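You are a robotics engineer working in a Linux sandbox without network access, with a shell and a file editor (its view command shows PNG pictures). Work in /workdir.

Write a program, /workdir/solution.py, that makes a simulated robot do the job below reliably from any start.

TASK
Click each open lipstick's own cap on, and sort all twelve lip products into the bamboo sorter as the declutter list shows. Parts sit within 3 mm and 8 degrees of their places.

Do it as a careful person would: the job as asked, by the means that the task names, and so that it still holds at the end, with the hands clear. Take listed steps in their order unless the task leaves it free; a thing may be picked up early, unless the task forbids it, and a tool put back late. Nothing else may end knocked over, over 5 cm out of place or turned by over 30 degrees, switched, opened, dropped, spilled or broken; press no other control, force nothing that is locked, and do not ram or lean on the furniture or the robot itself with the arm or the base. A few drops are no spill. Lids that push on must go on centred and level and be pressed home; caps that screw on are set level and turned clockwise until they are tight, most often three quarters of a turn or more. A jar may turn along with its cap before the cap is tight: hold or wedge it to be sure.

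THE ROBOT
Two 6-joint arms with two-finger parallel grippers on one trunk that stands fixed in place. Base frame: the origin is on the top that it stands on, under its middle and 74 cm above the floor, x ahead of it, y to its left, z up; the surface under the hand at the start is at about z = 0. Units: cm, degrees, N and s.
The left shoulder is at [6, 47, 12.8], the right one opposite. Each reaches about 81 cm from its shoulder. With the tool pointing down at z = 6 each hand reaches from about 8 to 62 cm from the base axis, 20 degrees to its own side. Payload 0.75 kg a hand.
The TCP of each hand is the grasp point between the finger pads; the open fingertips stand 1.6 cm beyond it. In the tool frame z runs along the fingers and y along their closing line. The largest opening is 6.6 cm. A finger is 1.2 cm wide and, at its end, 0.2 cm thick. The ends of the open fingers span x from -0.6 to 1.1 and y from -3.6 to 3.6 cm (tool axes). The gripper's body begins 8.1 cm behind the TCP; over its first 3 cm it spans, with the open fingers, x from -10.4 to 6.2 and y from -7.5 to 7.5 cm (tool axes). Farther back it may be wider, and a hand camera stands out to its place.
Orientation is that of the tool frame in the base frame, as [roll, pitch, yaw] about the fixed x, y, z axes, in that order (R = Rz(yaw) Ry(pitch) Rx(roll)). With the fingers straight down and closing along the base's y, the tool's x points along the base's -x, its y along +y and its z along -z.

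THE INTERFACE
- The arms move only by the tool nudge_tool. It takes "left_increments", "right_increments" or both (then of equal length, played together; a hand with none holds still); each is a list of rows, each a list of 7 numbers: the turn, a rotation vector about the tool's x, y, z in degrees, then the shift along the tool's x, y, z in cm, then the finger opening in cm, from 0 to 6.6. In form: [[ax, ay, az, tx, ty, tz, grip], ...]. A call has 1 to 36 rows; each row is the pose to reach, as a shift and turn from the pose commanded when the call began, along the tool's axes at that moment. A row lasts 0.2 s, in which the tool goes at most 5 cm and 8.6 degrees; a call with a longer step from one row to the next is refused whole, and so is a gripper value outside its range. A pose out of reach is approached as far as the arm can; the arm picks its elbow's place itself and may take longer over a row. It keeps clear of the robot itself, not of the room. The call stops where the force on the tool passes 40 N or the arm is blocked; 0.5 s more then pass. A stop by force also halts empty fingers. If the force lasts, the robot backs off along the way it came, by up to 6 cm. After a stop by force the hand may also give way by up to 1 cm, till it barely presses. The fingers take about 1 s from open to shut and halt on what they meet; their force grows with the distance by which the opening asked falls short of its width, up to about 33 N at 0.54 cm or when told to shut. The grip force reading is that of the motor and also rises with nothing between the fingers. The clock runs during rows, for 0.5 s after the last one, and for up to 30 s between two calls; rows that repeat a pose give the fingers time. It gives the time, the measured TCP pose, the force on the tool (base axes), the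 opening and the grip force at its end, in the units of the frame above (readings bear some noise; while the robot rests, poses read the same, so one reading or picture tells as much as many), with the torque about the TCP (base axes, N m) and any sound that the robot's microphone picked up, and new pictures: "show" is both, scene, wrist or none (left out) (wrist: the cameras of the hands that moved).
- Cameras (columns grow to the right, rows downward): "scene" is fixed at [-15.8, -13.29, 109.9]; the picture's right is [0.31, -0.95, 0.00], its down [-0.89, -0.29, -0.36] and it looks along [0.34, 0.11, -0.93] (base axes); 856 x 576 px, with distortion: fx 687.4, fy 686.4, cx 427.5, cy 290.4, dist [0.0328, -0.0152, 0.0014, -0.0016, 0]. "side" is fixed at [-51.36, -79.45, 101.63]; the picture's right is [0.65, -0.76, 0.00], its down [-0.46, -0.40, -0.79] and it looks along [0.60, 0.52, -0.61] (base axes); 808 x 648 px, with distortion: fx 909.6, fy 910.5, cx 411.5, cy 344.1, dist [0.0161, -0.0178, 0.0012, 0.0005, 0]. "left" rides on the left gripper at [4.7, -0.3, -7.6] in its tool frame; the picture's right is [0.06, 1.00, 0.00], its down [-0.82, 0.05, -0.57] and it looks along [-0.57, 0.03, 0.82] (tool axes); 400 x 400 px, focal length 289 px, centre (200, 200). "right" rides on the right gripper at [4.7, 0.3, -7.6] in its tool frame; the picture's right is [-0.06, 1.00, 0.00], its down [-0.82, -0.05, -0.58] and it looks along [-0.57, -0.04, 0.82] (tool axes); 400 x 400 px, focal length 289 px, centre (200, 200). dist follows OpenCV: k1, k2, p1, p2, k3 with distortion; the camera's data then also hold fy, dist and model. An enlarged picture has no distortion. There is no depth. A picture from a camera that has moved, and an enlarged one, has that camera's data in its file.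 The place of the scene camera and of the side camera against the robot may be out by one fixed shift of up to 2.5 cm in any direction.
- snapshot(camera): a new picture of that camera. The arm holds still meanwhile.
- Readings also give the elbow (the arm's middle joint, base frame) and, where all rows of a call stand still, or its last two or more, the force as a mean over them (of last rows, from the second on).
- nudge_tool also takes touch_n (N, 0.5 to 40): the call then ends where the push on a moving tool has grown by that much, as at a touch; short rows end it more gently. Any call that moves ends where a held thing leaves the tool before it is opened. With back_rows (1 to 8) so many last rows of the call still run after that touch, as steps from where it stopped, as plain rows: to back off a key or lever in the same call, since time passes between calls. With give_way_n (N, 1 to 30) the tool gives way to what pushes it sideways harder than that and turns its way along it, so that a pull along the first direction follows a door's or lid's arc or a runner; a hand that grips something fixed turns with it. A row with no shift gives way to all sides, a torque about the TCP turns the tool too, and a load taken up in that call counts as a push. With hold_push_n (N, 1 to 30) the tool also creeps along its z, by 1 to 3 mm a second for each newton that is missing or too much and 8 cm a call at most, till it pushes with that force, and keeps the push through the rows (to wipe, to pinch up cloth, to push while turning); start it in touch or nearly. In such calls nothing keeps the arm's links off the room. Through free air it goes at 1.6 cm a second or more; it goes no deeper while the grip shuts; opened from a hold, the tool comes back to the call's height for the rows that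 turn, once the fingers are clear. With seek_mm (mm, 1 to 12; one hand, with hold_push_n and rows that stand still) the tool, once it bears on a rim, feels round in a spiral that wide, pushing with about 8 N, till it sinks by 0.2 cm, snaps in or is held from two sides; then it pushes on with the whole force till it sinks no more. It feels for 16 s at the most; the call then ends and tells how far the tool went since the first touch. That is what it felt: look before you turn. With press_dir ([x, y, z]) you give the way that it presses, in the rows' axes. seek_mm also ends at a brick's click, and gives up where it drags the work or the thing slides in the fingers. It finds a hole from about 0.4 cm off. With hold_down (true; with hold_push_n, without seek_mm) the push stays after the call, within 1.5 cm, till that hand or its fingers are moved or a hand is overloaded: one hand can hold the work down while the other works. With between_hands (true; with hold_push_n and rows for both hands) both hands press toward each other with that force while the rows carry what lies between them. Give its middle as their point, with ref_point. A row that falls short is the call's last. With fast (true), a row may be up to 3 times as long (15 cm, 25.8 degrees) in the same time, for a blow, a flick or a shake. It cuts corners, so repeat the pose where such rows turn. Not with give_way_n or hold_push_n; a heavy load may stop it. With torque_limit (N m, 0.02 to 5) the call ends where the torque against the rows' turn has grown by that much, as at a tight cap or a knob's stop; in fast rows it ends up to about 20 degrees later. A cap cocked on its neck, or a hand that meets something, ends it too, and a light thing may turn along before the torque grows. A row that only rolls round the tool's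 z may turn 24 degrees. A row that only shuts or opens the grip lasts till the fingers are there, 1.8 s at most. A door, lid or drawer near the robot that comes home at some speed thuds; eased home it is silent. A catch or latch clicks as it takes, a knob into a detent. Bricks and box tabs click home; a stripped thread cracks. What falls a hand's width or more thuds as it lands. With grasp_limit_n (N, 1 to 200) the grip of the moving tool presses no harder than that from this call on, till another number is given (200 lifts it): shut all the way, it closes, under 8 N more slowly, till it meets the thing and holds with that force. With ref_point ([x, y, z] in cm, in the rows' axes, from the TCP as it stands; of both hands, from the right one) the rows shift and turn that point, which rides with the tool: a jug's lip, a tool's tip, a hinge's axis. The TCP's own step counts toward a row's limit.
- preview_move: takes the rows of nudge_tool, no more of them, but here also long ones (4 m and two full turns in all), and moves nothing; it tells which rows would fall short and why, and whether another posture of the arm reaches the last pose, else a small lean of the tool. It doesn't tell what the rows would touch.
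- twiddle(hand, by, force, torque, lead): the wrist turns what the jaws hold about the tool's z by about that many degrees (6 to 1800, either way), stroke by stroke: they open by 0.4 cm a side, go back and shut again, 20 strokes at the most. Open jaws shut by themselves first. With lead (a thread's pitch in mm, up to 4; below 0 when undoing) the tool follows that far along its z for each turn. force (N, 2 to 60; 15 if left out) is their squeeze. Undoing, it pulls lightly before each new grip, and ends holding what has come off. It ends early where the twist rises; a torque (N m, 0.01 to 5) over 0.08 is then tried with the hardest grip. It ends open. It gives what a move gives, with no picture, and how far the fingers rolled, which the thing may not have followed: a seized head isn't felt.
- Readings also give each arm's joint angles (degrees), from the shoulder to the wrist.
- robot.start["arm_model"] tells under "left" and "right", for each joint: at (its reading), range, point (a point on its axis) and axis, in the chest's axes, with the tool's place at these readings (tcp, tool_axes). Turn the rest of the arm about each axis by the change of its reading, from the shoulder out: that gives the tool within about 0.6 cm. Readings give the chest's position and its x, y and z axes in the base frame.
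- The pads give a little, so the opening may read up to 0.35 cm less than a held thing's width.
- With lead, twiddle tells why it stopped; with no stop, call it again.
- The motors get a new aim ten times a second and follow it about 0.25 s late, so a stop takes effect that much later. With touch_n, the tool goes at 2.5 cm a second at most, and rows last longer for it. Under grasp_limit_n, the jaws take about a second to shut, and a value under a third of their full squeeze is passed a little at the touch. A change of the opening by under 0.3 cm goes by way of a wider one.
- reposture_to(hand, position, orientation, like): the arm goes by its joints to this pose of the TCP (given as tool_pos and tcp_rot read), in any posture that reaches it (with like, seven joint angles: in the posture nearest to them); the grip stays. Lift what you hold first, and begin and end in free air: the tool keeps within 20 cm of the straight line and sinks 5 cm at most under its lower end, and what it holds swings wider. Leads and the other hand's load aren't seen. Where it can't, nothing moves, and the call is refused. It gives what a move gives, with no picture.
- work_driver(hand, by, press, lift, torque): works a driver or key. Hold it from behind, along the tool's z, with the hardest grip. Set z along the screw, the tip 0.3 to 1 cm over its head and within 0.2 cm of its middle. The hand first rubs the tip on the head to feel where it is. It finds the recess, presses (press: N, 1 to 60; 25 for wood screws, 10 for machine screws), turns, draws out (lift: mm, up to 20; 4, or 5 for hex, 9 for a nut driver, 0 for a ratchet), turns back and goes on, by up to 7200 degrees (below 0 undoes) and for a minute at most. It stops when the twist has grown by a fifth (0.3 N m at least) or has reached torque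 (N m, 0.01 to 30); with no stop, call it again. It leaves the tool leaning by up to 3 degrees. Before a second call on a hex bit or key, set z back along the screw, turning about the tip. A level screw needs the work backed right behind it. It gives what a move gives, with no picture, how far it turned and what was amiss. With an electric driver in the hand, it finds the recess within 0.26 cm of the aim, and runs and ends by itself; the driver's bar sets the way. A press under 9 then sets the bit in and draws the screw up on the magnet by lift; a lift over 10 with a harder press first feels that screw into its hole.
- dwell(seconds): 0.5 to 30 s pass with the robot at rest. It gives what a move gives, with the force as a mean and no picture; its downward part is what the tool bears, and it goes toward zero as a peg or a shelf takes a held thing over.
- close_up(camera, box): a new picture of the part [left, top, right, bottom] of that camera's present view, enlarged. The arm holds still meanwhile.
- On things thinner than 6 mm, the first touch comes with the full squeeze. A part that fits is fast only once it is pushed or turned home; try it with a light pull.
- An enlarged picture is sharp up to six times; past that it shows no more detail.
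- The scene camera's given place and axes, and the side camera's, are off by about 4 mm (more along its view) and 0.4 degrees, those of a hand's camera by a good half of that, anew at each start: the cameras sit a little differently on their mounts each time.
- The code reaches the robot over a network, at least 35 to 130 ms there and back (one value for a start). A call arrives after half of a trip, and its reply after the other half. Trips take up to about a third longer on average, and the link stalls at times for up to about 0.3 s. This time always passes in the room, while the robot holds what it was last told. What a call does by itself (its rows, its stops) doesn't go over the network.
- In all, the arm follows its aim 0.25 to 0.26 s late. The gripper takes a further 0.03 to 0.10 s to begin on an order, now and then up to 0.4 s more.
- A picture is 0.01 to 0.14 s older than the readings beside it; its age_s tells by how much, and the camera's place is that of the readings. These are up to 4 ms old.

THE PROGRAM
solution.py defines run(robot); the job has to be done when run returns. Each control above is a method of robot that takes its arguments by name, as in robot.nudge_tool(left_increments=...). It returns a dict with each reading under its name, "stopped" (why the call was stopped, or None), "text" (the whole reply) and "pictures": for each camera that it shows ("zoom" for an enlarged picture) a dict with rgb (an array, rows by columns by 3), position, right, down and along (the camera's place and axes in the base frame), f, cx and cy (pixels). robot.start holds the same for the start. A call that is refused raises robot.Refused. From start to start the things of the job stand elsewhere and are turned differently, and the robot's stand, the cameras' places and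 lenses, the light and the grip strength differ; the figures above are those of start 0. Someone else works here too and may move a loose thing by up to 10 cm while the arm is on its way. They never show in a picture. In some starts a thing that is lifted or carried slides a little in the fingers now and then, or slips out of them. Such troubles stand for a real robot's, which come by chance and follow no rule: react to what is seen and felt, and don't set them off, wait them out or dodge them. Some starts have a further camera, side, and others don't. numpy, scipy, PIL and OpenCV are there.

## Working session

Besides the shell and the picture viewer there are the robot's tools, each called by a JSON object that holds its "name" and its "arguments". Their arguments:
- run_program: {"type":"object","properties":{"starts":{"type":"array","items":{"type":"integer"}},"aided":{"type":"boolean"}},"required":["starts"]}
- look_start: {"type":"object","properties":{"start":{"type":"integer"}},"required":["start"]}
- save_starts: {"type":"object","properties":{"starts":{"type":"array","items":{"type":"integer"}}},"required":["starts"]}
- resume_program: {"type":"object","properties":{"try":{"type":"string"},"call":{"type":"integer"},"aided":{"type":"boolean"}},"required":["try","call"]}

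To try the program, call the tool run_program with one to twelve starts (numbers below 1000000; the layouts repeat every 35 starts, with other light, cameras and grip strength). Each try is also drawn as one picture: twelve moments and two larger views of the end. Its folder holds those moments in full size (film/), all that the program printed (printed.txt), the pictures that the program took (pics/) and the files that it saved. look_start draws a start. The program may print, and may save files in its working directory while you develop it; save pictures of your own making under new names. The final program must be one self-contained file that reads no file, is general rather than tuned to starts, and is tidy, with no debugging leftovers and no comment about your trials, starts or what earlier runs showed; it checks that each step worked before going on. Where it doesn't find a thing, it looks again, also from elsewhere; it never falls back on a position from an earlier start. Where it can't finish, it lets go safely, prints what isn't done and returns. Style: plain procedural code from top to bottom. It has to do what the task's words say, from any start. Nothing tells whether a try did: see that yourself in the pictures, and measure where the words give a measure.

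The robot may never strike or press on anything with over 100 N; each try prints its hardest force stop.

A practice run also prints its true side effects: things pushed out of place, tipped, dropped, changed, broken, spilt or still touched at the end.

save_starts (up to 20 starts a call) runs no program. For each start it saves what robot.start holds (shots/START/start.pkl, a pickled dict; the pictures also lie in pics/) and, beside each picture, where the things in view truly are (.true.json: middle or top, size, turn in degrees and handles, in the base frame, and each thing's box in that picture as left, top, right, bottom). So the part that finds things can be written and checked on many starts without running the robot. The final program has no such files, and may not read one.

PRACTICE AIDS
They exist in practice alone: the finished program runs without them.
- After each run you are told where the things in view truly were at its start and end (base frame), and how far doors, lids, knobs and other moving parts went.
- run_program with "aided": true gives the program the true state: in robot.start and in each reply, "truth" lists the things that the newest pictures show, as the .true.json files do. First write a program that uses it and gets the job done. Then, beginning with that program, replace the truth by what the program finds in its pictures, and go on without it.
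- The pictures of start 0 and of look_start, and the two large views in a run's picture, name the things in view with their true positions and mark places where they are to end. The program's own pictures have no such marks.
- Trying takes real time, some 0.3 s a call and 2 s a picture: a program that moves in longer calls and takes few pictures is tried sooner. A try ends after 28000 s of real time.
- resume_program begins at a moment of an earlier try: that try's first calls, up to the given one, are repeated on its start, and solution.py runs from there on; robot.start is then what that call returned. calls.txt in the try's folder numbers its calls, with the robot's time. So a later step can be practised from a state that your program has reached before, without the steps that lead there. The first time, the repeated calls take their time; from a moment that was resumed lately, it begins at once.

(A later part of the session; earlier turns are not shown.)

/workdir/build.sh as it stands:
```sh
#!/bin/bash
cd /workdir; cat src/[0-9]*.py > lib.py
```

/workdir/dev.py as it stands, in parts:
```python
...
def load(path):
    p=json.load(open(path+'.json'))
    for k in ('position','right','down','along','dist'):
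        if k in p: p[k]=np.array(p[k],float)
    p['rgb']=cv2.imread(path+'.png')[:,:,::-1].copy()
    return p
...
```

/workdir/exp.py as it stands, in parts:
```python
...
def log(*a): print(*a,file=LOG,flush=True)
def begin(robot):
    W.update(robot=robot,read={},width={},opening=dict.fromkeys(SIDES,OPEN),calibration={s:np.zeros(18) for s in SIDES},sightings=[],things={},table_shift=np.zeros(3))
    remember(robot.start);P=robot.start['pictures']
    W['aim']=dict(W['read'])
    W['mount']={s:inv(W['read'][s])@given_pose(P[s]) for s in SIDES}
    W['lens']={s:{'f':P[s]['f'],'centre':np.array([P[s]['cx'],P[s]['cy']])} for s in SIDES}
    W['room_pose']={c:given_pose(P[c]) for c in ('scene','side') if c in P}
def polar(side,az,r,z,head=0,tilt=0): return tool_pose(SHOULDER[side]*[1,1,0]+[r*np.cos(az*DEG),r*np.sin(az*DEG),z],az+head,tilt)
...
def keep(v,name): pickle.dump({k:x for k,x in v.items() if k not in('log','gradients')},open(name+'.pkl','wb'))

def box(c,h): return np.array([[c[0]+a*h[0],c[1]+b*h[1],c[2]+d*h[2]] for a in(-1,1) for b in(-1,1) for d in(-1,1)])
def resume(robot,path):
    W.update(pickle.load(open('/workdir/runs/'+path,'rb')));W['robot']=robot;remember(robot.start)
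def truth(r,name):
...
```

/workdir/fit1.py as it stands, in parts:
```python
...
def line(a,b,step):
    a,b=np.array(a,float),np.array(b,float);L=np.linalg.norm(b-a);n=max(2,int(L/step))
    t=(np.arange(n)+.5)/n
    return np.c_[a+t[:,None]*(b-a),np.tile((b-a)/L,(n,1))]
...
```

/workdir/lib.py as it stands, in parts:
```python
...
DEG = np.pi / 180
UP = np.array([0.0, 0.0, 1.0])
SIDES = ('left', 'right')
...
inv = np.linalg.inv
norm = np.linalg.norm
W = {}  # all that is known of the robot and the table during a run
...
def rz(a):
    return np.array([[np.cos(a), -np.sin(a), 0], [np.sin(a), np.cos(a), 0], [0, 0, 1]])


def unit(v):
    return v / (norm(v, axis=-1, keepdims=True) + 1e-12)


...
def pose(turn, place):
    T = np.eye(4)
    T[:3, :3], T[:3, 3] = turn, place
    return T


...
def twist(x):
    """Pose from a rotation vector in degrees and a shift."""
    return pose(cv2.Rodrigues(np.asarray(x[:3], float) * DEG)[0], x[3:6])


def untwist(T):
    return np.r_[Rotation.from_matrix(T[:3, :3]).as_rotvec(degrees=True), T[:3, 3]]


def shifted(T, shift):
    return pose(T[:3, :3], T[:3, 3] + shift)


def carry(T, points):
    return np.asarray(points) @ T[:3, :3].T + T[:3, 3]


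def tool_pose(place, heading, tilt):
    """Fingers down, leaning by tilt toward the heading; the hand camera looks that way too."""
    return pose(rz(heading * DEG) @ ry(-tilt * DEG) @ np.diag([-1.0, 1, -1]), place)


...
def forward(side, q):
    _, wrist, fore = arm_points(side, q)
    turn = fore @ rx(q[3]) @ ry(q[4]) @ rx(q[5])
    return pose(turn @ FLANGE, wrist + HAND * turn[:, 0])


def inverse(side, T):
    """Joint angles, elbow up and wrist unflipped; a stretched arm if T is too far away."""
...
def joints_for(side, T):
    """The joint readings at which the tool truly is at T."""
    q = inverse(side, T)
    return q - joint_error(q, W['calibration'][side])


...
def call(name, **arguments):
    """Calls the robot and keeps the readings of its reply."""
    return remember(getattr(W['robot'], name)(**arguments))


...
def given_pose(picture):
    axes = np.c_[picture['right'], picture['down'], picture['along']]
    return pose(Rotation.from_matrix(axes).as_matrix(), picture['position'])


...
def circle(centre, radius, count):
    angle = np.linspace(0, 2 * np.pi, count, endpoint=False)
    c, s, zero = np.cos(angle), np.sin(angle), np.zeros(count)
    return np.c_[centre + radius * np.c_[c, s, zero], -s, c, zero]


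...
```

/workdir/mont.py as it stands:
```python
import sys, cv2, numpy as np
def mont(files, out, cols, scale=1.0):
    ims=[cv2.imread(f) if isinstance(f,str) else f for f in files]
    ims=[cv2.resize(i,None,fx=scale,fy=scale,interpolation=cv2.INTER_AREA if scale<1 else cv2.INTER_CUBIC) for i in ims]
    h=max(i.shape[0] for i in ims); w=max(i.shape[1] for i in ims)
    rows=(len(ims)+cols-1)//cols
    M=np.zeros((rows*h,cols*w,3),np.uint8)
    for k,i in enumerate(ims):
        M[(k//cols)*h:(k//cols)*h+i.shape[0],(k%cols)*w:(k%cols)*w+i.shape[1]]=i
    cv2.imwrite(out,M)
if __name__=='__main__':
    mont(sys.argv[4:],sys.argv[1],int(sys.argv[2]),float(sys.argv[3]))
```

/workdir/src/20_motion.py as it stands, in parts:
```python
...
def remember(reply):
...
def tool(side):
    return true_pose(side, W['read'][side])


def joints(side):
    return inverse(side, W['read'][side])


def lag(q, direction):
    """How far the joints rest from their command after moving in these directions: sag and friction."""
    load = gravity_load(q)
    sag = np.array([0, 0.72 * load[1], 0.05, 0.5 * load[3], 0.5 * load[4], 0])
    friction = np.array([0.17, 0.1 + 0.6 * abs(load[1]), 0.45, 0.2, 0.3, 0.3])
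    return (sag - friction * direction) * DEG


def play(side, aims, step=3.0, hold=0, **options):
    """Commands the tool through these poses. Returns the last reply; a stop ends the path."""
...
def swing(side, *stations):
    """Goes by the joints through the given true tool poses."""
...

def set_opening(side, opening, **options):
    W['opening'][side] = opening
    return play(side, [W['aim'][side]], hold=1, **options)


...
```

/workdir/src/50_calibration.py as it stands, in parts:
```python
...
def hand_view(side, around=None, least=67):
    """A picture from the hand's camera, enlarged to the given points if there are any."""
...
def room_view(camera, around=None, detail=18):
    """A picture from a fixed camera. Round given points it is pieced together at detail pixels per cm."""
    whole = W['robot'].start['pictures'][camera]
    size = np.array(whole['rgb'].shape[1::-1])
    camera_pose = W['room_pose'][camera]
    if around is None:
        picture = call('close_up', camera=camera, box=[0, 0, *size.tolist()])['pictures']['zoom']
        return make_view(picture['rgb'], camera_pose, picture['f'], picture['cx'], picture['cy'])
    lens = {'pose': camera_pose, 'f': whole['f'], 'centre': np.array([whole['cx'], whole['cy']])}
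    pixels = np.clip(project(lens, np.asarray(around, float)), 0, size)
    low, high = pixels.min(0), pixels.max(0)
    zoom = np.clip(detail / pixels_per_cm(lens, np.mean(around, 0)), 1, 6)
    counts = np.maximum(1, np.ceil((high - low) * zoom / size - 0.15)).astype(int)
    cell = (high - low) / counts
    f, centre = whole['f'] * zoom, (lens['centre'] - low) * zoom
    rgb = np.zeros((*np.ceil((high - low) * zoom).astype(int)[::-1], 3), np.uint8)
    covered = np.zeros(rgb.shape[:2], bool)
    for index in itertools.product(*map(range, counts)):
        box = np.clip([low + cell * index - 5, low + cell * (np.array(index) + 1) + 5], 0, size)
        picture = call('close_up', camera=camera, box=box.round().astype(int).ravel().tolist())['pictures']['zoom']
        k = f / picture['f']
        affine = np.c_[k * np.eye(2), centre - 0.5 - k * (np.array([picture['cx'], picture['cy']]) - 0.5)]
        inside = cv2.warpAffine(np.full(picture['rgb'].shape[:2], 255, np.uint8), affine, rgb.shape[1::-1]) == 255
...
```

View /workdir/v/a.png

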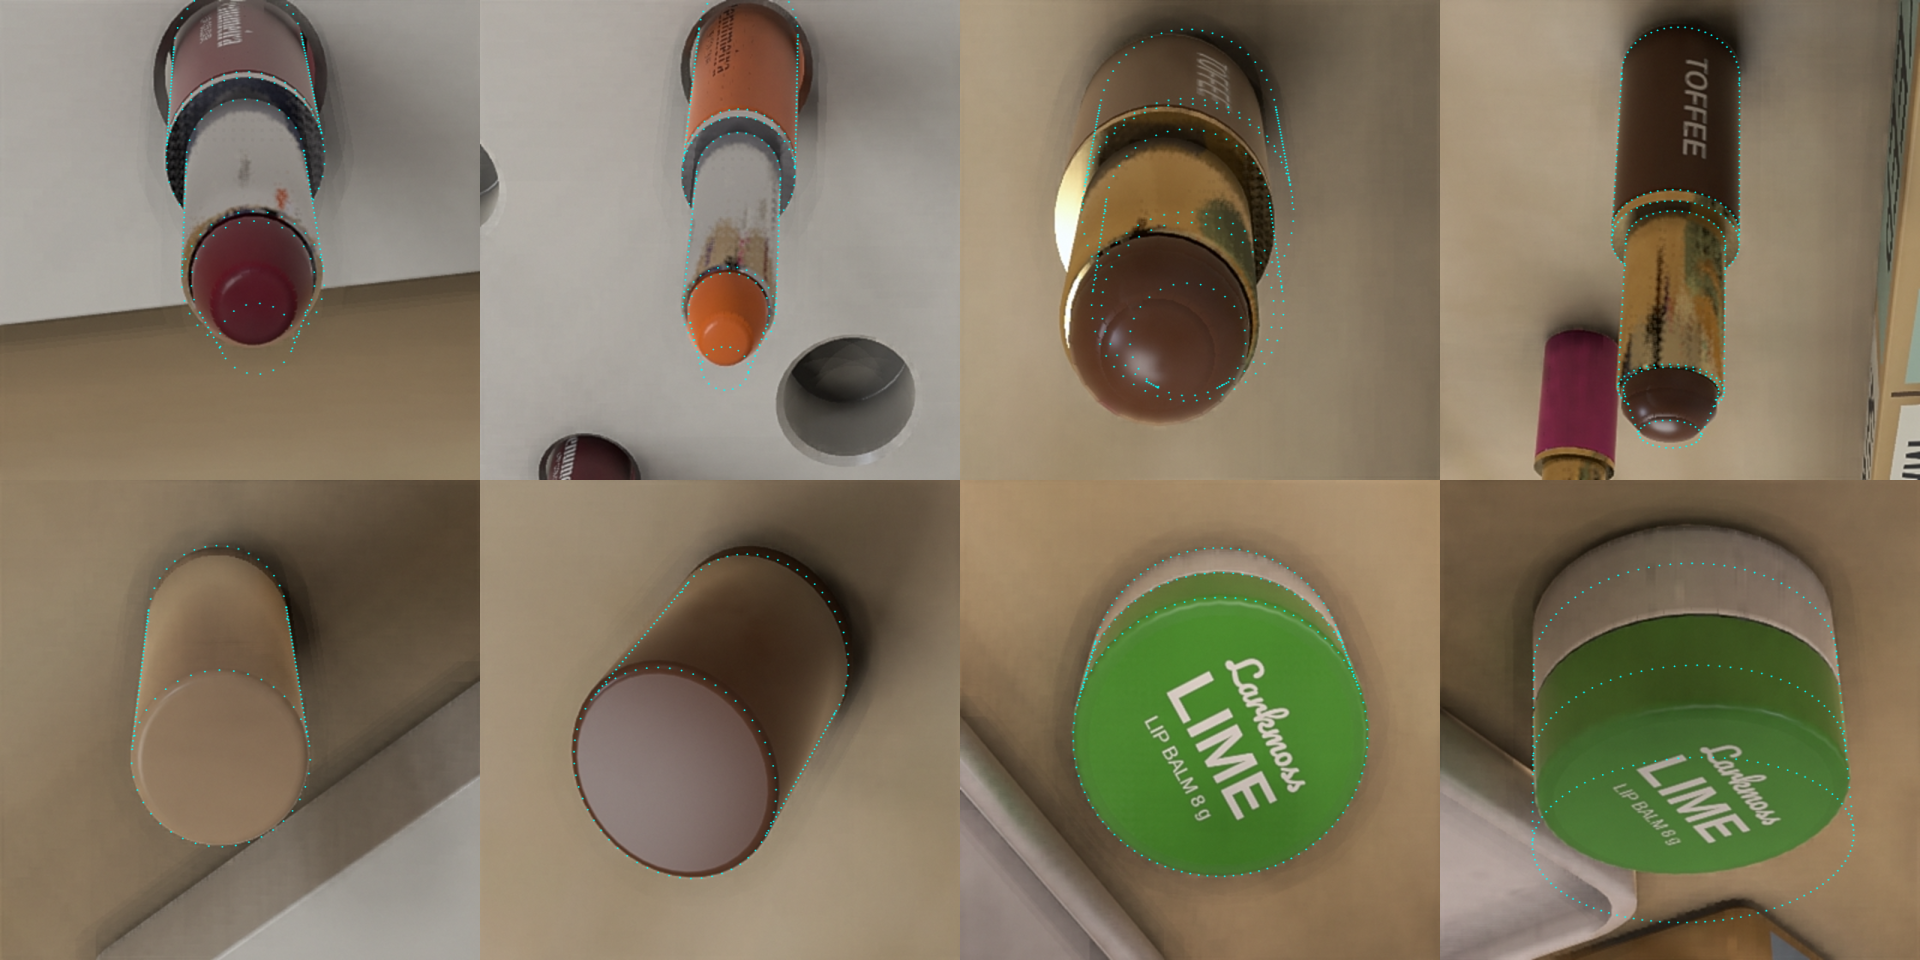

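```bash
cd /workdir && python3 - <<'E'
import re
p='src/20_motion.py';s=open(p).read()
s=s.replace('''def set_opening(''','''def glide(side, goal, step=1.5, **options):
    """Goes straight to a true tool pose. Each joint's command leads by what that joint last needed."""
    start, first, needed = tool(side), joints(side), W['lead'][side]
    change = untwist(inv(start) @ goal)
    count = int(np.ceil(max(norm(change[:3]) / 4, norm(change[3:]) / step, 1e-6)))
    path = [first] + [joints_for(side, start @ twist(change * (i + 1) / count)) for i in range(count)]
    lead, aims, each = inverse(side, W['aim'][side]) - first, [], np.arange(6)
    for last, q in zip(path, path[1:]):
        rising, moving = (q > last).astype(int), np.abs(q - last) * count > 0.025 * DEG
        lead = np.where(moving, needed[rising, each] - lag(q, 2 * rising - 1), lead)
        aims.append(forward(side, q + lead))
    reply = play(side, aims, step=4.5, hold=1, **options)
    if not reply['stopped']:
        now = joints(side)
        learnt = moving & ((now - first) * (2 * rising - 1) > 0.04 * DEG) | moving & ((q - now) * (2 * rising - 1) > 0)
        needed[rising, each] += learnt * np.clip(q - now, -0.5 * DEG, 0.5 * DEG)
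    return reply


def set_opening(''')
open(p,'w').write(s)
p='src/50_calibration.py';s=open(p).read()
s=s.replace('''    whole = W['robot'].start['pictures'][camera]
    size = np.array(whole['rgb'].shape[1::-1])
    camera_pose = W['room_pose'][camera]
''','''    camera_pose = W['room_pose'][camera]
    lens = {'pose': camera_pose, **W['lens'][camera]}
    size = lens['size']
''').replace('''    lens = {'pose': camera_pose, 'f': whole['f'], 'centre': np.array([whole['cx'], whole['cy']])}
''','').replace("whole['f'] * zoom","lens['f'] * zoom")
open(p,'w').write(s)
p='exp.py';s=open(p).read()
s=s.replace("W['lens']={s:{'f':P[s]['f'],'centre':np.array([P[s]['cx'],P[s]['cy']])} for s in SIDES}","W['lens']={s:{'f':P[s]['f'],'centre':np.array([P[s]['cx'],P[s]['cy']]),'size':np.array(P[s]['rgb'].shape[1::-1])} for s in P};W['lead']={s:np.zeros((2,6)) for s in SIDES}")
s=s.replace("W['robot']=robot;remember(robot.start)","W['robot']=robot;remember(robot.start);W.setdefault('lead',{s:np.zeros((2,6)) for s in SIDES})")
open(p,'w').write(s)
E
./build.sh; sed -n 38,52p runs/008_start0/calls.txt | cut -c1-150
cat > solution.py <<'E'
import sys; sys.path.insert(0,'/workdir')
from exp import *
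def run(robot):
    resume(robot,'008_start0/W.pkl')
    def go(side,T,tag,n=3,step=1.5):
        out=[]
        for i in range(n):
            glide(side,T,step);e=untwist(inv(T)@tool(side));d=carry(tool(side),[0,0,4])-carry(T,[0,0,4]);out.append(f'{d*10} {norm(e[:3]):.2f}')
        log(tag,' | '.join(out))
    def look(side,name,c,h,head,tilt,back,up):
        T=tool_pose(np.array(c)-back*rz(head*DEG)[:,0]+up*UP,head,tilt)
        d=unit((T@W['mount'][side])[:3,3]-c)
        H=shifted(T,d*12);swing(side,shifted(H,4*UP),H)
        for k,s in enumerate((12,6,2,0)):
            go(side,shifted(T,d*s),f'{name}{k}',2)
            keep(hand_view(side,box(c,h)),f'{name}_{k}')
        glide(side,shifted(H,4*UP),3)
    look('left','slim',[35.5,28.4,5.5],[.8,.8,4],-10,0,0,6)
    look('left','slim2',[30.3,33,5.5],[.8,.8,4],-30,40,4,4)
    look('left','wide',[17.5,10.7,3.4],[1.1,1.1,3.6],-90,0,0,5.5)
    look('left','wide2',[17.5,10.7,3.4],[1.1,1.1,3.6],-100,40,3,4)
    look('left','cap',[31.1,41.8,2.1],[1,1,2.3],-10,0,0,5)
    look('left','cap2',[20.7,25.2,2.1],[1,1,2.3],-50,30,2,4)
    look('left','wcap',[14.6,19.7,1.9],[1.2,1.2,2.3],-90,0,0,4.5)
    look('left','wcap2',[14.6,19.7,1.9],[1.2,1.2,2.3],-90,30,2,4)
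    look('left','hole',carry(W['sorter'],[5.6,15.8,3]),[1.3,1.3,0],-50,0,0,3)
    look('left','whole',carry(W['sorter'],[5.6,9.8,3]),[1.6,1.6,0],-50,15,0,3)
    T=tool_pose([30,-2,9],-65,0);swing('left',shifted(T,6*UP),T)
    rng=np.random.default_rng(0)
    for i in range(6):
        T=shifted(T,np.r_[rng.normal(0,.12,2),-.5*(i%2)]);go('left',T,'small',3,.5)
    glide('left',shifted(T,8*UP))
    T=tool_pose([27,-2,7],-65,0);glide('left',T)
    for w in (6.6,4.5,3,1.5,.5):
        set_opening('left',w);r=play('left',[W['aim']['left']],hold=2);v=hand_view('left');v['width']=W['width']['left'];keep(v,f'fl_{w}')
    set_opening('left',6.6);glide('left',shifted(T,10*UP))
    swing('left',polar('left',0,26,22))
    look('right','pot',[18.2,-27.7,1.2],[2,2,1.2],60,0,0,4)
    look('right','pot2',[18.2,-27.7,1.2],[2,2,1.2],60,35,3,4)
    look('right','gloss',[16.3,-18.1,.9],[2.5,4.6,1],70,0,0,4)
    look('right','phole',carry(W['sorter'],[.7,-12.8,3]),[2.3,2.3,0],60,0,0,3)
    look('right','slot',carry(W['sorter'],[-3.8,-12.8,3]),[1.5,5.2,0],90,0,0,4)
    T=tool_pose([15,-10,7],65,0);swing('right',shifted(T,10*UP),T)
    for w in (6.6,4.5,3,1.5,.5):
        set_opening('right',w);r=play('right',[W['aim']['right']],hold=2);v=hand_view('right');v['width']=W['width']['right'];keep(v,f'fr_{w}')
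E
```

```text
38 95.0 s nudge_tool
39 95.1 s snapshot
40 102.1 s nudge_tool
41 102.2 s snapshot
42 108.0 s nudge_tool
43 108.0 s snapshot
44 115.5 s nudge_tool
45 118.9 s nudge_tool
46 119.0 s close_up
47 120.1 s nudge_tool
48 123.3 s nudge_tool
49 123.4 s close_up
50 124.6 s nudge_tool
51 129.0 s nudge_tool
52 129.0 s close_up
```

{"name": "resume_program", "arguments": {"try": "008_start0", "call": 44}}

```text
start 0: the program ran to its end; ended at 581 s after 292 calls; force stops 2, the hardest at 40 N; side effects: none; picture: runs/009_start0/film.png
truly, at the start (base frame, cm): slim wine lipstick middle [35.6, 28.4, 4.8], turned -90.0 degrees; slim sand lipstick middle [35.6, 37.6, 4.8], turned -90.0 degrees; slim tangerine lipstick middle [30.4, 33.0, 4.8], turned -90.0 degrees; toffee lipstick middle [17.7, 10.8, 3.4], turned 48.0 degrees; magenta lipstick middle [13.7, 2.3, 3.4], turned -98.0 degrees; grape lipstick middle [52.8, 23.8, 3.4], turned -66.0 degrees; lemon balm pot middle [47.5, -47.5, 1.2], turned -102.0 degrees; blueberry balm pot middle [36.7, -41.9, 1.6], turned -96.0 degrees; lime balm pot middle [18.4, -27.7, 1.2], turned 84.0 degrees; square aqua gloss middle [32.2, -28.2, 1.3], turned 148.0 degrees; square ruby gloss middle [43.3, -34.8, 0.9], turned -92.0 degrees; square amber gloss middle [16.5, -18.1, 0.9], turned -110.0 degrees; slim wine lipstick cap middle [31.2, 41.8, 2.1], turned -115.0 degrees; slim sand lipstick cap middle [20.9, 25.2, 2.1], turned -24.0 degrees; slim tangerine lipstick cap middle [41.6, 9.5, 2.1], turned -146.0 degrees; toffee lipstick cap middle [14.8, 19.7, 1.9], turned -140.0 degrees
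truly, at the end (base frame, cm): slim wine lipstick middle [35.6, 28.4, 4.8], turned -90.0 degrees; slim sand lipstick middle [35.6, 37.6, 4.8], turned -90.0 degrees; slim tangerine lipstick middle [30.4, 33.0, 4.8], turned -90.0 degrees; toffee lipstick middle [17.7, 10.8, 3.4], turned 48.0 degrees; magenta lipstick middle [13.7, 2.3, 3.4], turned -98.0 degrees; grape lipstick middle [52.8, 23.8, 3.4], turned -66.0 degrees; lemon balm pot middle [46.6, -46.1, 1.2], turned -78.0 degrees; blueberry balm pot middle [35.5, -41.6, 1.6], turned -95.0 degrees; lime balm pot middle [18.4, -27.7, 1.2], turned 84.0 degrees; square aqua gloss middle [30.8, -27.8, 1.3], turned 149.0 degrees; square ruby gloss middle [43.3, -34.8, 0.9], turned -92.0 degrees; square amber gloss middle [16.5, -18.1, 0.9], turned -110.0 degrees; slim wine lipstick cap middle [31.2, 41.8, 2.1], turned -115.0 degrees; slim sand lipstick cap middle [20.9, 25.2, 2.1], turned -24.0 degrees; slim tangerine lipstick cap middle [41.6, 9.5, 2.1], turned -146.0 degrees; toffee lipstick cap middle [14.8, 19.7, 1.9], turned -140.0 degrees
```

```bash
cd /workdir && cat runs/009_start0/log.txt | cut -c1-130; grep -n -i "stop\|force" runs/009_start0/calls.txt | head; cat runs/009_start0/printed.txt | head -20
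```

```text
slim0 [-2.4   0.95 -1.95] 0.68 | [0.39 0.7  0.31] 0.10
slim1 [-0.81  1.3  -3.18] 0.38 | [-0.55 -0.11 -1.3 ] 0.43
slim2 [ 0.45 -0.38  0.07] 0.35 | [ 0.25 -0.19 -1.59] 0.27
slim3 [0.22 0.97 2.09] 0.22 | [ 0.73  0.19 -0.87] 0.25
slim20 [ 71.78 -63.34  88.58] 33.79 | [ 67.66 -55.57  51.7 ] 34.88
slim21 [ 19.65 -25.83  53.52] 34.62 | [ 18.55 -22.52  20.44] 33.34
slim22 [-13.42   0.46   0.63] 30.45 | [-10.24  -3.11  -9.1 ] 27.83
slim23 [-19.55   5.78 -15.12] 23.90 | [-13.5    2.26 -22.1 ] 20.00
wide0 [ 0.87 -0.75  4.35] 0.47 | [ 0.39 -1.65  3.22] 0.62
wide1 [1.46 0.76 0.16] 0.40 | [ 0.2  -0.68  0.79] 0.29
wide2 [0.52 1.09 1.71] 0.01 | [-0.08 -0.02 -0.57] 0.02
wide3 [ 0.65  0.28 -0.01] 0.06 | [ 1.42 -1.69  0.  ] 0.23
wide20 [ 0.58 -1.49  3.25] 0.50 | [ 0.65 -0.18  0.14] 0.42
wide21 [-1.55  2.67 -1.52] 0.53 | [ 0.54 -1.08 -0.21] 0.49
wide22 [-0.78 -0.5  -0.11] 0.84 | [ 0.53  1.49 -0.55] 0.81
wide23 [ 0.84 -1.19  1.12] 0.74 | [ 0.08 -1.06  0.8 ] 0.46
cap0 [-2.37 -3.4  -3.15] 1.00 | [-1.5  -0.69 -1.96] 0.47
cap1 [-2.61 -0.01 -0.7 ] 0.27 | [ 0.33 -2.82  0.02] 0.58
cap2 [-0.53 -0.77 -1.43] 0.37 | [ 0.23 -4.46 -0.44] 1.23
cap3 [-0.48 -1.63  1.21] 0.42 | [ 0.16 -0.32 -1.09] 0.33
cap20 [97.45 71.66 57.77] 40.70 | [96.73 72.16 48.19] 40.13
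cap21 [ 64.98 106.48  71.15] 39.60 | [ 65.73 105.92  63.43] 39.47
cap22 [ 48.96 127.14  78.92] 38.79 | [ 48.82 126.91  66.33] 38.74
cap23 [ 42.66 136.58  69.89] 37.92 | [ 46.71 134.26  64.22] 37.06
wcap0 [100.84 148.12 -36.45] 63.78 | [102.51 146.85 -32.27] 62.92
wcap1 [100.54 169.87  23.41] 62.82 | [ 99.88 170.78  22.95] 61.42
wcap2 [101.23 183.35  56.8 ] 60.49 | [100.86 181.72  53.77] 59.28
wcap3 [100.97 186.55  67.33] 58.68 | [101.31 182.05  64.26] 57.22
wcap20 [ 84.39  75.54 -16.75] 50.85 | [ 77.51  72.28 -24.33] 46.98
wcap21 [ 73.6  115.05   6.74] 44.94 | [ 72.73 109.58   2.83] 41.76
wcap22 [ 73.15 135.42  22.14] 40.38 | [ 74.74 128.82  19.49] 38.38
wcap23 [ 76.37 139.1   28.34] 37.14 | [ 81.11 133.33  25.87] 35.92
hole0 [ 3.44 -0.42  4.51] 0.95 | [5.82 2.78 2.34] 1.04
hole1 [1.05 1.4  0.67] 0.19 | [-0.16 -1.35 -0.79] 0.28
hole2 [0.91 0.8  1.45] 0.14 | [ 2.43  0.68 -0.12] 0.24
hole3 [ 0.08 -1.06  1.8 ] 0.30 | [ 0.68 -0.41 -0.59] 0.55
whole0 [-0.34  0.95  0.06] 0.22 | [-0.76  0.82  1.14] 0.13
whole1 [-1.35  0.57 -0.97] 0.48 | [ 0.7  -1.07 -0.09] 0.36
whole2 [-0.96  0.28  0.07] 0.20 | [ 0.65 -1.91  0.81] 0.21
whole3 [-0.04  1.44 -1.23] 0.25 | [ 1.75 -1.    1.32] 0.32
small [ 0.35  1.24 -1.79] 0.49 | [-0.5   0.94 -1.69] 0.51 | [-0.93 -0.26 -0.14] 0.18
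small [ 0.04 -0.69 -1.21] 0.30 | [-0.47  3.85 -0.9 ] 0.77 | [ 1.97 -2.96  4.24] 0.69
small [ 2.05 -2.87  1.21] 0.79 | [-1.93  2.97  0.35] 0.54 | [ 1.2  -1.54  1.7 ] 0.60
small [-0.24  1.    0.63] 0.33 | [-0.67  0.8  -0.92] 0.38 | [-0.99 -0.87 -0.05] 0.20
small [ 1.04 -1.01  0.68] 0.20 | [ 0.48 -1.34  0.87] 0.20 | [ 0.48 -1.54  1.18] 0.20
small [ 0.59 -0.52  0.24] 0.33 | [ 0.41 -0.73  0.15] 0.54 | [-0.26  1.55 -0.01] 0.36
pot0 [-1.91 -0.54 -2.89] 0.57 | [-1.    0.96 -0.08] 0.53
pot1 [-0.66 -2.54 -2.61] 0.14 | [-0.13 -1.44 -1.42] 0.53
pot2 [ 0.61 -0.73  1.18] 0.11 | [ 0.38  0.13 -0.  ] 0.09
pot3 [-0.31 -0.76 -0.64] 0.28 | [ 0.24  0.02 -0.69] 0.38
pot20 [-27.39 -74.56  63.45] 35.97 | [-27.93 -73.54  60.53] 35.51
pot21 [-35.66 -96.25  41.24] 33.28 | [-31.86 -92.83  42.4 ] 31.33
pot22 [ -51.46 -141.65   64.59] 42.97 | [ -52.38 -139.27   65.87] 42.49
pot23 [ -66.09 -163.13   75.16] 48.40 | [ -47.14 -247.59  197.09] 87.63
gloss0 [ -22.21 -338.13  104.61] 62.08 | [ -21.74 -341.24  105.95] 62.47
gloss1 [ -28.63 -365.21  162.66] 62.96 | [ -27.98 -366.97  163.26] 63.34
gloss2 [ -46.27 -367.5   183.55] 60.27 | [ -38.18 -382.86  201.07] 63.22
gloss3 [ -63.59 -366.29  192.33] 58.56 | [ -56.16 -381.7   210.8 ] 61.56
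phole0 [-117.63 -421.36  -39.34] 62.09 | [-115.98 -413.98  -40.83] 60.89
phole1 [-168.49 -456.31  -23.49] 61.36 | [-173.24 -458.83  -20.75] 62.12
phole2 [-211.96 -497.15    3.2 ] 64.33 | [-213.72 -497.78    7.28] 64.82
phole3 [-235.21 -515.36   21.04] 66.31 | [-237.75 -514.02   22.83] 66.85
slot0 [-101.05 -387.73  -10.89] 66.11 | [ -99.94 -382.29  -11.38] 65.23
slot1 [-158.58 -414.62   16.06] 65.20 | [-162.6  -409.59   14.17] 65.16
slot2 [-195.59 -455.08   52.22] 68.97 | [-197.62 -451.76   54.21] 69.78
slot3 [-206.84 -487.39   92.65] 74.62 | [-196.9  -691.63  508.65] 130.31
```

View /workdir/runs/009_start0/film.png

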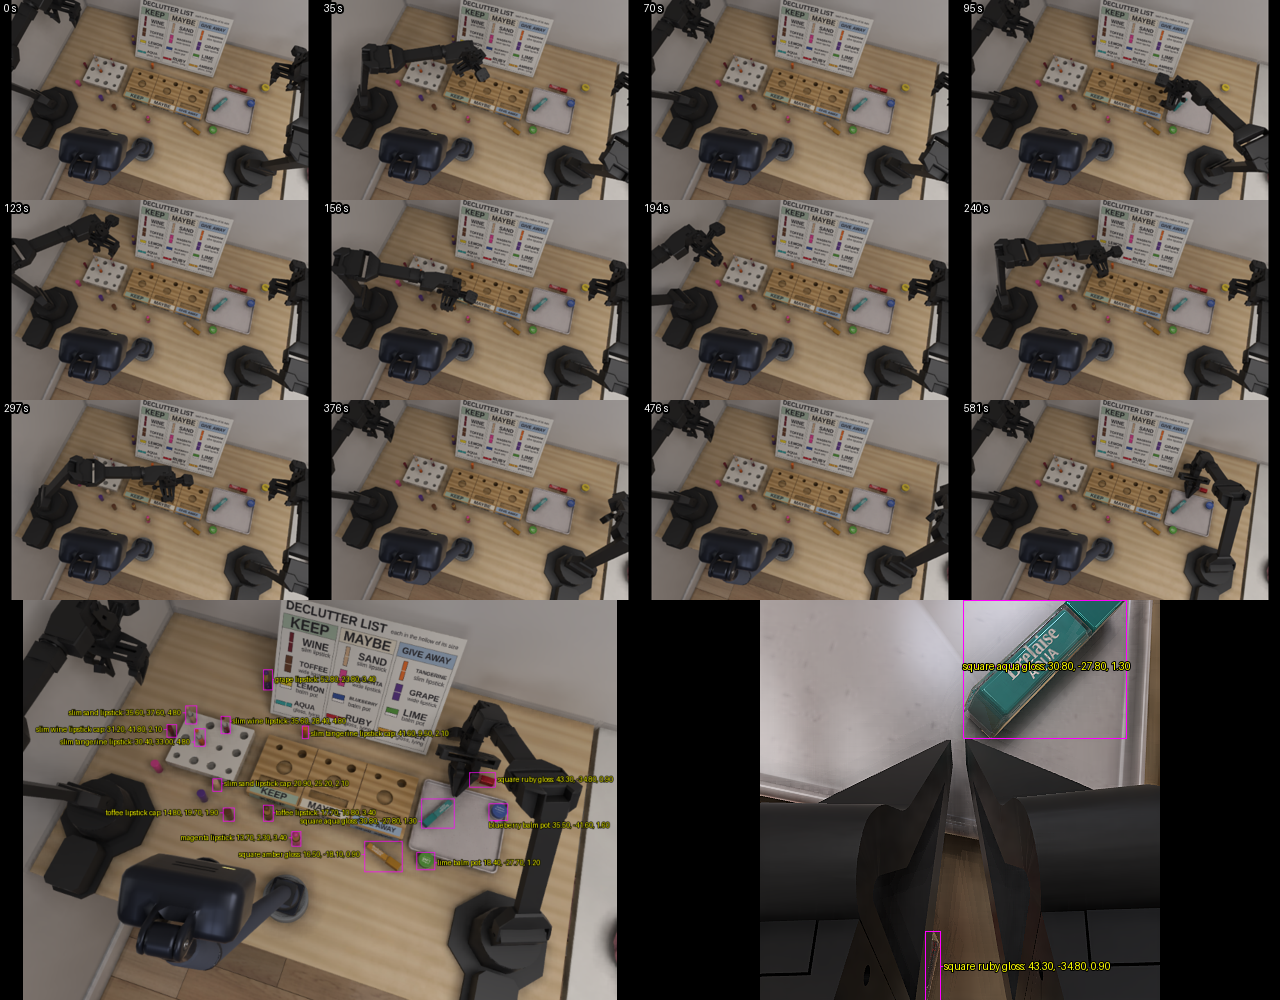

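```bash
cd /workdir && cat start0/pics/000_left.json; python3 -c "
import pickle
s=pickle.load(open('shots/0/start.pkl','rb'))
print(s['left_tool_pos'],s['left_tcp_rot'],s['left_joint angles'] if 'left_joint angles' in s else s.keys())
p=s['pictures']['left'];print(p['position'],p['along'])
for j in s['arm_model']['left']['joints'] if 'joints' in s['arm_model']['left'] else s['arm_model']['left'].items(): print(j)
"
cat > solution.py <<'E'
import sys; sys.path.insert(0,'/workdir')
from exp import *
def run(robot):
    resume(robot,'008_start0/W.pkl')
    D=[]
    side='left'
    def cmd(q,tag,hold=1):
        r=play(side,[forward(side,q)],hold=hold);a=joints(side)
        p=call('snapshot',camera=side)['pictures'][side];b=inverse(side,given_pose(p)@inv(W['mount'][side]))
        D.append((tag,q/DEG,a/DEG,b/DEG,r['left_joint angles'],r['time_s']))
    T=tool_pose([30,-2,12],-65,0);swing(side,shifted(T,6*UP),T)
    q0=inverse(side,W['aim'][side])
    for s in list(np.arange(0,1.3,.15))+list(np.arange(1.2,-1.9,-.15))+list(np.arange(-1.8,.3,.15)):
        cmd(q0+s*DEG*np.array([.5,-1,1,1,1,1]),'tri')
    for s in (1.5,1.5,-1.5,-1.5,1.5,1.7,1.9,1.9,1.9):
        cmd(q0+s*DEG*np.array([.5,-1,1,1,1,1]),'jump')
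    pickle.dump(D,open('D.pkl','wb'))
E
```

```text
{"position": [28.85, 41.02, 40.2], "right": [-0.0593, 0.9982, 0.0058], "down": [0.8239, 0.0456, 0.565], "along": [0.5637, 0.0384, -0.8251], "f": 288.9, "cx": 200.0, "cy": 200.0, "age_s": 0.05}[33.48, 41.34, 32.6] [179.8, -0.7, -180.0] [11.7, -11.7, 0.0, 83.9, -0.1, 108.6, 11.6]
[28.85 41.02 40.2 ] [ 0.5637  0.0384 -0.8251]
('at', [11.7, -11.68, 0.0, 83.87, -0.08, 108.62, 11.61])
('range', [[-175.0, 175.0], [-104.0, 70.0], [0.0, 0.0], [2.0, 178.0], [-175.0, 175.0], [-105.0, 126.0], [-175.0, 175.0]])
('point', [[6.0, 47.0, -4.8], [6.0, 47.0, 0.0], [6.0, 47.0, 0.0], [5.76, 47.05, 30.59], [24.41, 43.19, 36.71], [33.73, 41.26, 39.77], [33.59, 41.3, 29.29]])
('axis', [[0.0, 0.0, -1.0], [0.2028, 0.9792, 0.0], [0.0, 0.0, 0.0], [0.2028, 0.9792, 0.0], [-0.9323, 0.1931, -0.3059], [0.2024, 0.9793, 0.0014], [0.0134, -0.0042, 0.9999]])
('slides', [False, False, False, False, False, False, False])
('tcp', [33.47, 41.34, 19.79])
('tool_axes', [[-0.9999, 0.0003, 0.0126], [0.0003, 1.0, 0.0042], [-0.0126, 0.0042, -0.9999]])
```

{"name": "resume_program", "arguments": {"try": "008_start0", "call": 44}}

```text
start 0: the program ran to its end; ended at 178 s after 109 calls; force stops 0; side effects: none; picture: runs/010_start0/film.png
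truly, at the start (base frame, cm): slim wine lipstick middle [35.6, 28.4, 4.8], turned -90.0 degrees; slim sand lipstick middle [35.6, 37.6, 4.8], turned -90.0 degrees; slim tangerine lipstick middle [30.4, 33.0, 4.8], turned -90.0 degrees; toffee lipstick middle [17.7, 10.8, 3.4], turned 48.0 degrees; magenta lipstick middle [13.7, 2.3, 3.4], turned -98.0 degrees; grape lipstick middle [52.8, 23.8, 3.4], turned -66.0 degrees; lemon balm pot middle [47.5, -47.5, 1.2], turned -102.0 degrees; blueberry balm pot middle [36.7, -41.9, 1.6], turned -96.0 degrees; lime balm pot middle [18.4, -27.7, 1.2], turned 84.0 degrees; square aqua gloss middle [32.2, -28.2, 1.3], turned 148.0 degrees; square ruby gloss middle [43.3, -34.8, 0.9], turned -92.0 degrees; square amber gloss middle [16.5, -18.1, 0.9], turned -110.0 degrees; slim wine lipstick cap middle [31.2, 41.8, 2.1], turned -115.0 degrees; slim sand lipstick cap middle [20.9, 25.2, 2.1], turned -24.0 degrees; slim tangerine lipstick cap middle [41.6, 9.5, 2.1], turned -146.0 degrees; toffee lipstick cap middle [14.8, 19.7, 1.9], turned -140.0 degrees
truly, at the end (base frame, cm): slim wine lipstick middle [35.6, 28.4, 4.8], turned -90.0 degrees; slim sand lipstick middle [35.6, 37.6, 4.8], turned -90.0 degrees; slim tangerine lipstick middle [30.4, 33.0, 4.8], turned -90.0 degrees; toffee lipstick middle [17.7, 10.8, 3.4], turned 48.0 degrees; magenta lipstick middle [13.7, 2.3, 3.4], turned -98.0 degrees; grape lipstick middle [52.8, 23.8, 3.4], turned -66.0 degrees; lemon balm pot middle [47.5, -47.5, 1.2], turned -102.0 degrees; blueberry balm pot middle [36.7, -41.9, 1.6], turned -96.0 degrees; lime balm pot middle [18.4, -27.7, 1.2], turned 84.0 degrees; square aqua gloss middle [32.2, -28.2, 1.3], turned 148.0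 degrees; square ruby gloss middle [43.3, -34.8, 0.9], turned -92.0 degrees; square amber gloss middle [16.5, -18.1, 0.9], turned -110.0 degrees; slim wine lipstick cap middle [31.2, 41.8, 2.1], turned -115.0 degrees; slim sand lipstick cap middle [20.9, 25.2, 2.1], turned -24.0 degrees; toffee lipstick cap middle [14.8, 19.7, 1.9], turned -140.0 degrees; magenta lipstick cap middle [21.0, 41.1, 1.9], turned -15.0 degrees
```

```bash
cd /workdir && python3 -c "import matplotlib; print(matplotlib.__version__)"; cat > plot.py <<'E'
import cv2,numpy as np
def plot(series,w=560,h=330,title=''):
    im=np.full((h,w,3),255,np.uint8);allx=np.concatenate([s[0] for s in series]);ally=np.concatenate([s[1] for s in series])
    x0,x1,y0,y1=allx.min(),allx.max(),ally.min(),ally.max()
    f=lambda x,y:(int(50+(x-x0)/(x1-x0+1e-9)*(w-60)),int(h-25-(y-y0)/(y1-y0+1e-9)*(h-45)))
    for y in np.linspace(y0,y1,6): cv2.line(im,f(x0,y),f(x1,y),(220,220,220));cv2.putText(im,f'{y:.2f}',(0,f(x0,y)[1]),0,.4,(0,0,0))
    for x in np.linspace(x0,x1,6): cv2.putText(im,f'{x:.1f}',(f(x,y0)[0]-15,h-5),0,.4,(0,0,0))
    for (x,y),c in zip(series,[(255,0,0),(0,0,255),(0,150,0),(150,0,150)]*3):
        P=np.array([f(a,b) for a,b in zip(x,y)]);cv2.polylines(im,[P],False,c,1,cv2.LINE_AA)
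        for p in P: cv2.circle(im,tuple(map(int,p)),2,c,-1)
    cv2.putText(im,title,(60,14),0,.5,(0,0,0));return im
E
python3 - <<'E'
import pickle,numpy as np
from plot import plot
from mont import mont
D=pickle.load(open('runs/010_start0/D.pkl','rb'))
C=np.array([d[1] for d in D]);A=np.array([d[2] for d in D]);B=np.array([d[3] for d in D]);n=np.arange(len(D))
mont([plot([(n,C[:,j]-C[0,j]),(n,B[:,j]-C[0,j]),(n,A[:,j]-C[0,j])],640,420,title=str(j)) for j in range(6)],'v/a.png',3)
E
```

```text
Traceback (most recent call last):
  File "<string>", line 1, in <module>
    import matplotlib; print(matplotlib.__version__)
    ^^^^^^^^^^^^^^^^^
ModuleNotFoundError: No module named 'matplotlib'
```

View /workdir/v/a.png

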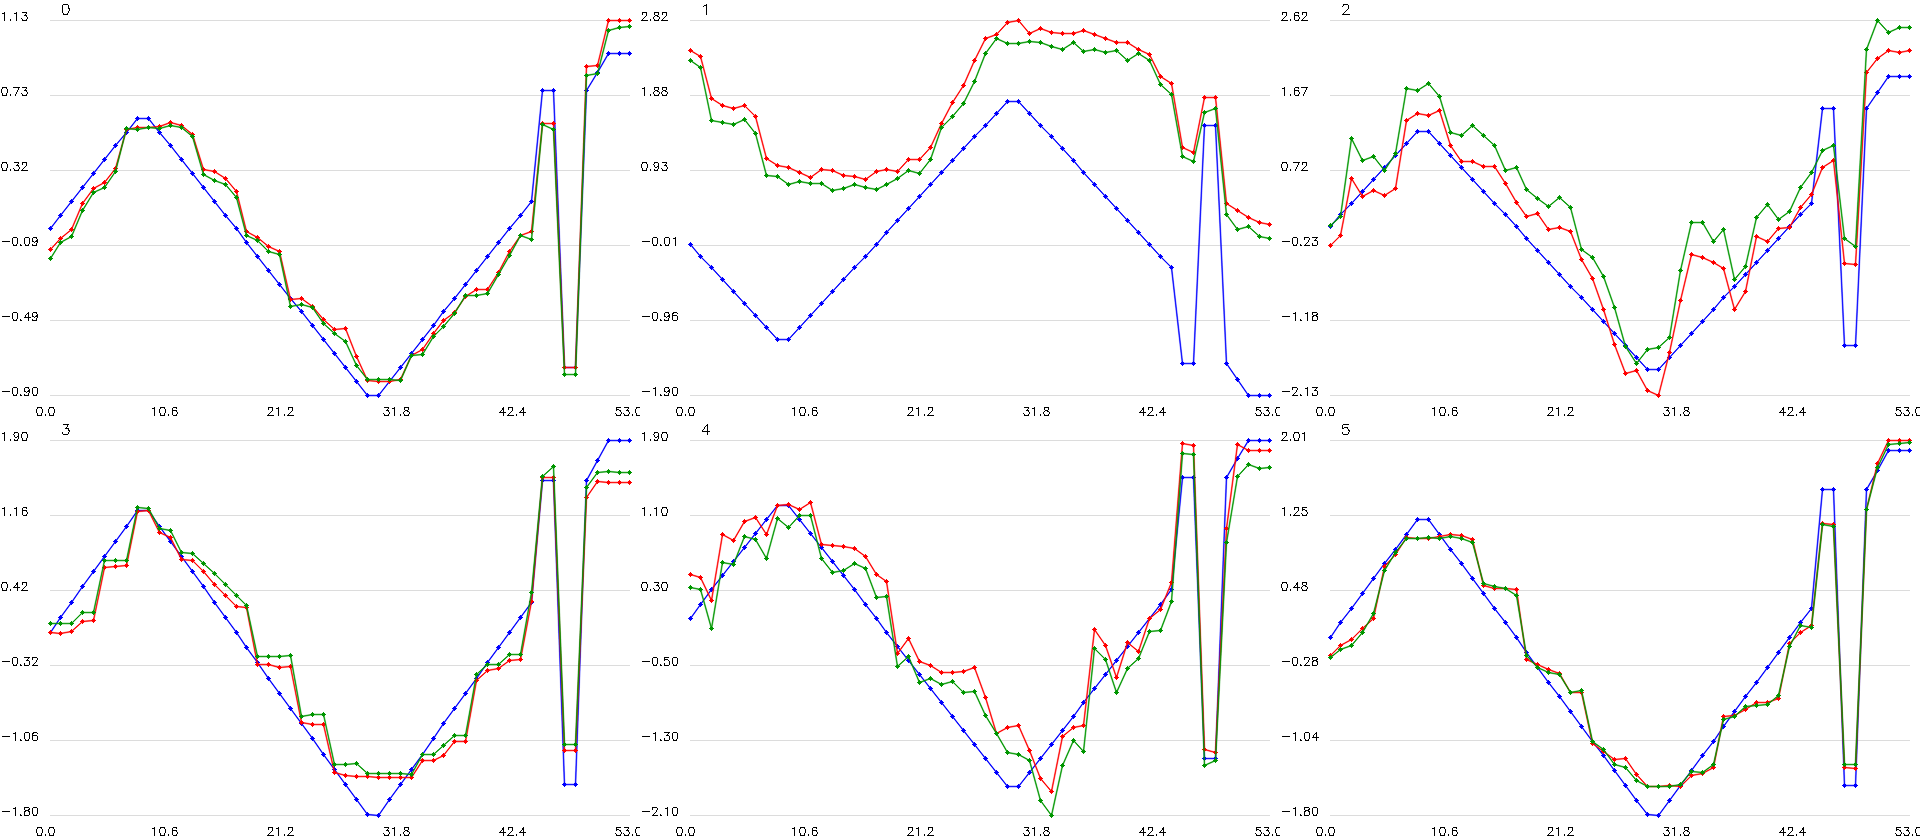

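```bash
cd /workdir && python3 - <<'E'
import pickle,numpy as np
from lib import *
from plot import plot
from mont import mont
np.set_printoptions(linewidth=200,suppress=True,precision=2)
D=pickle.load(open('runs/010_start0/D.pkl','rb'))
C=np.array([d[1] for d in D]);A=np.array([d[2] for d in D]);B=np.array([d[3] for d in D]);J=np.array([d[4] for d in D])[:,[0,1,3,4,5,6]];n=np.arange(len(D))
print(C[0],A[0],J[0])
sg=np.array([np.sign(np.corrcoef(J[:,j],A[:,j])[0,1]) for j in range(6)]);print(sg)
J=J*sg;J=J-(J-A).mean(0)
ims=[plot([(n,C[:,j]-C[0,j]),(n,J[:,j]-C[0,j]),(n,A[:,j]-C[0,j])],640,380,title=str(j)) for j in (1,2,4)]
P=lambda Q:np.array([forward('left',q*DEG)[:3,3] for q in Q])
pc,pa,pb=P(C),P(A),P(B)
ims+=[plot([(n,pc[:,j]-pc[0,j]),(n,pb[:,j]-pc[0,j]),(n,pa[:,j]-pc[0,j])],640,380,title='xyz'[j]) for j in range(3)]
mont(ims,'v/a.png',3)
E
```

```text
[-63.82  40.63  46.35  -0.89  90.37   1.22] [-63.98  42.95  46.37  -0.8   90.7    1.01] [63.9 43.1 46.2  0.8 90.7 -1.1]
[-1.  1.  1. -1.  1. -1.]
```

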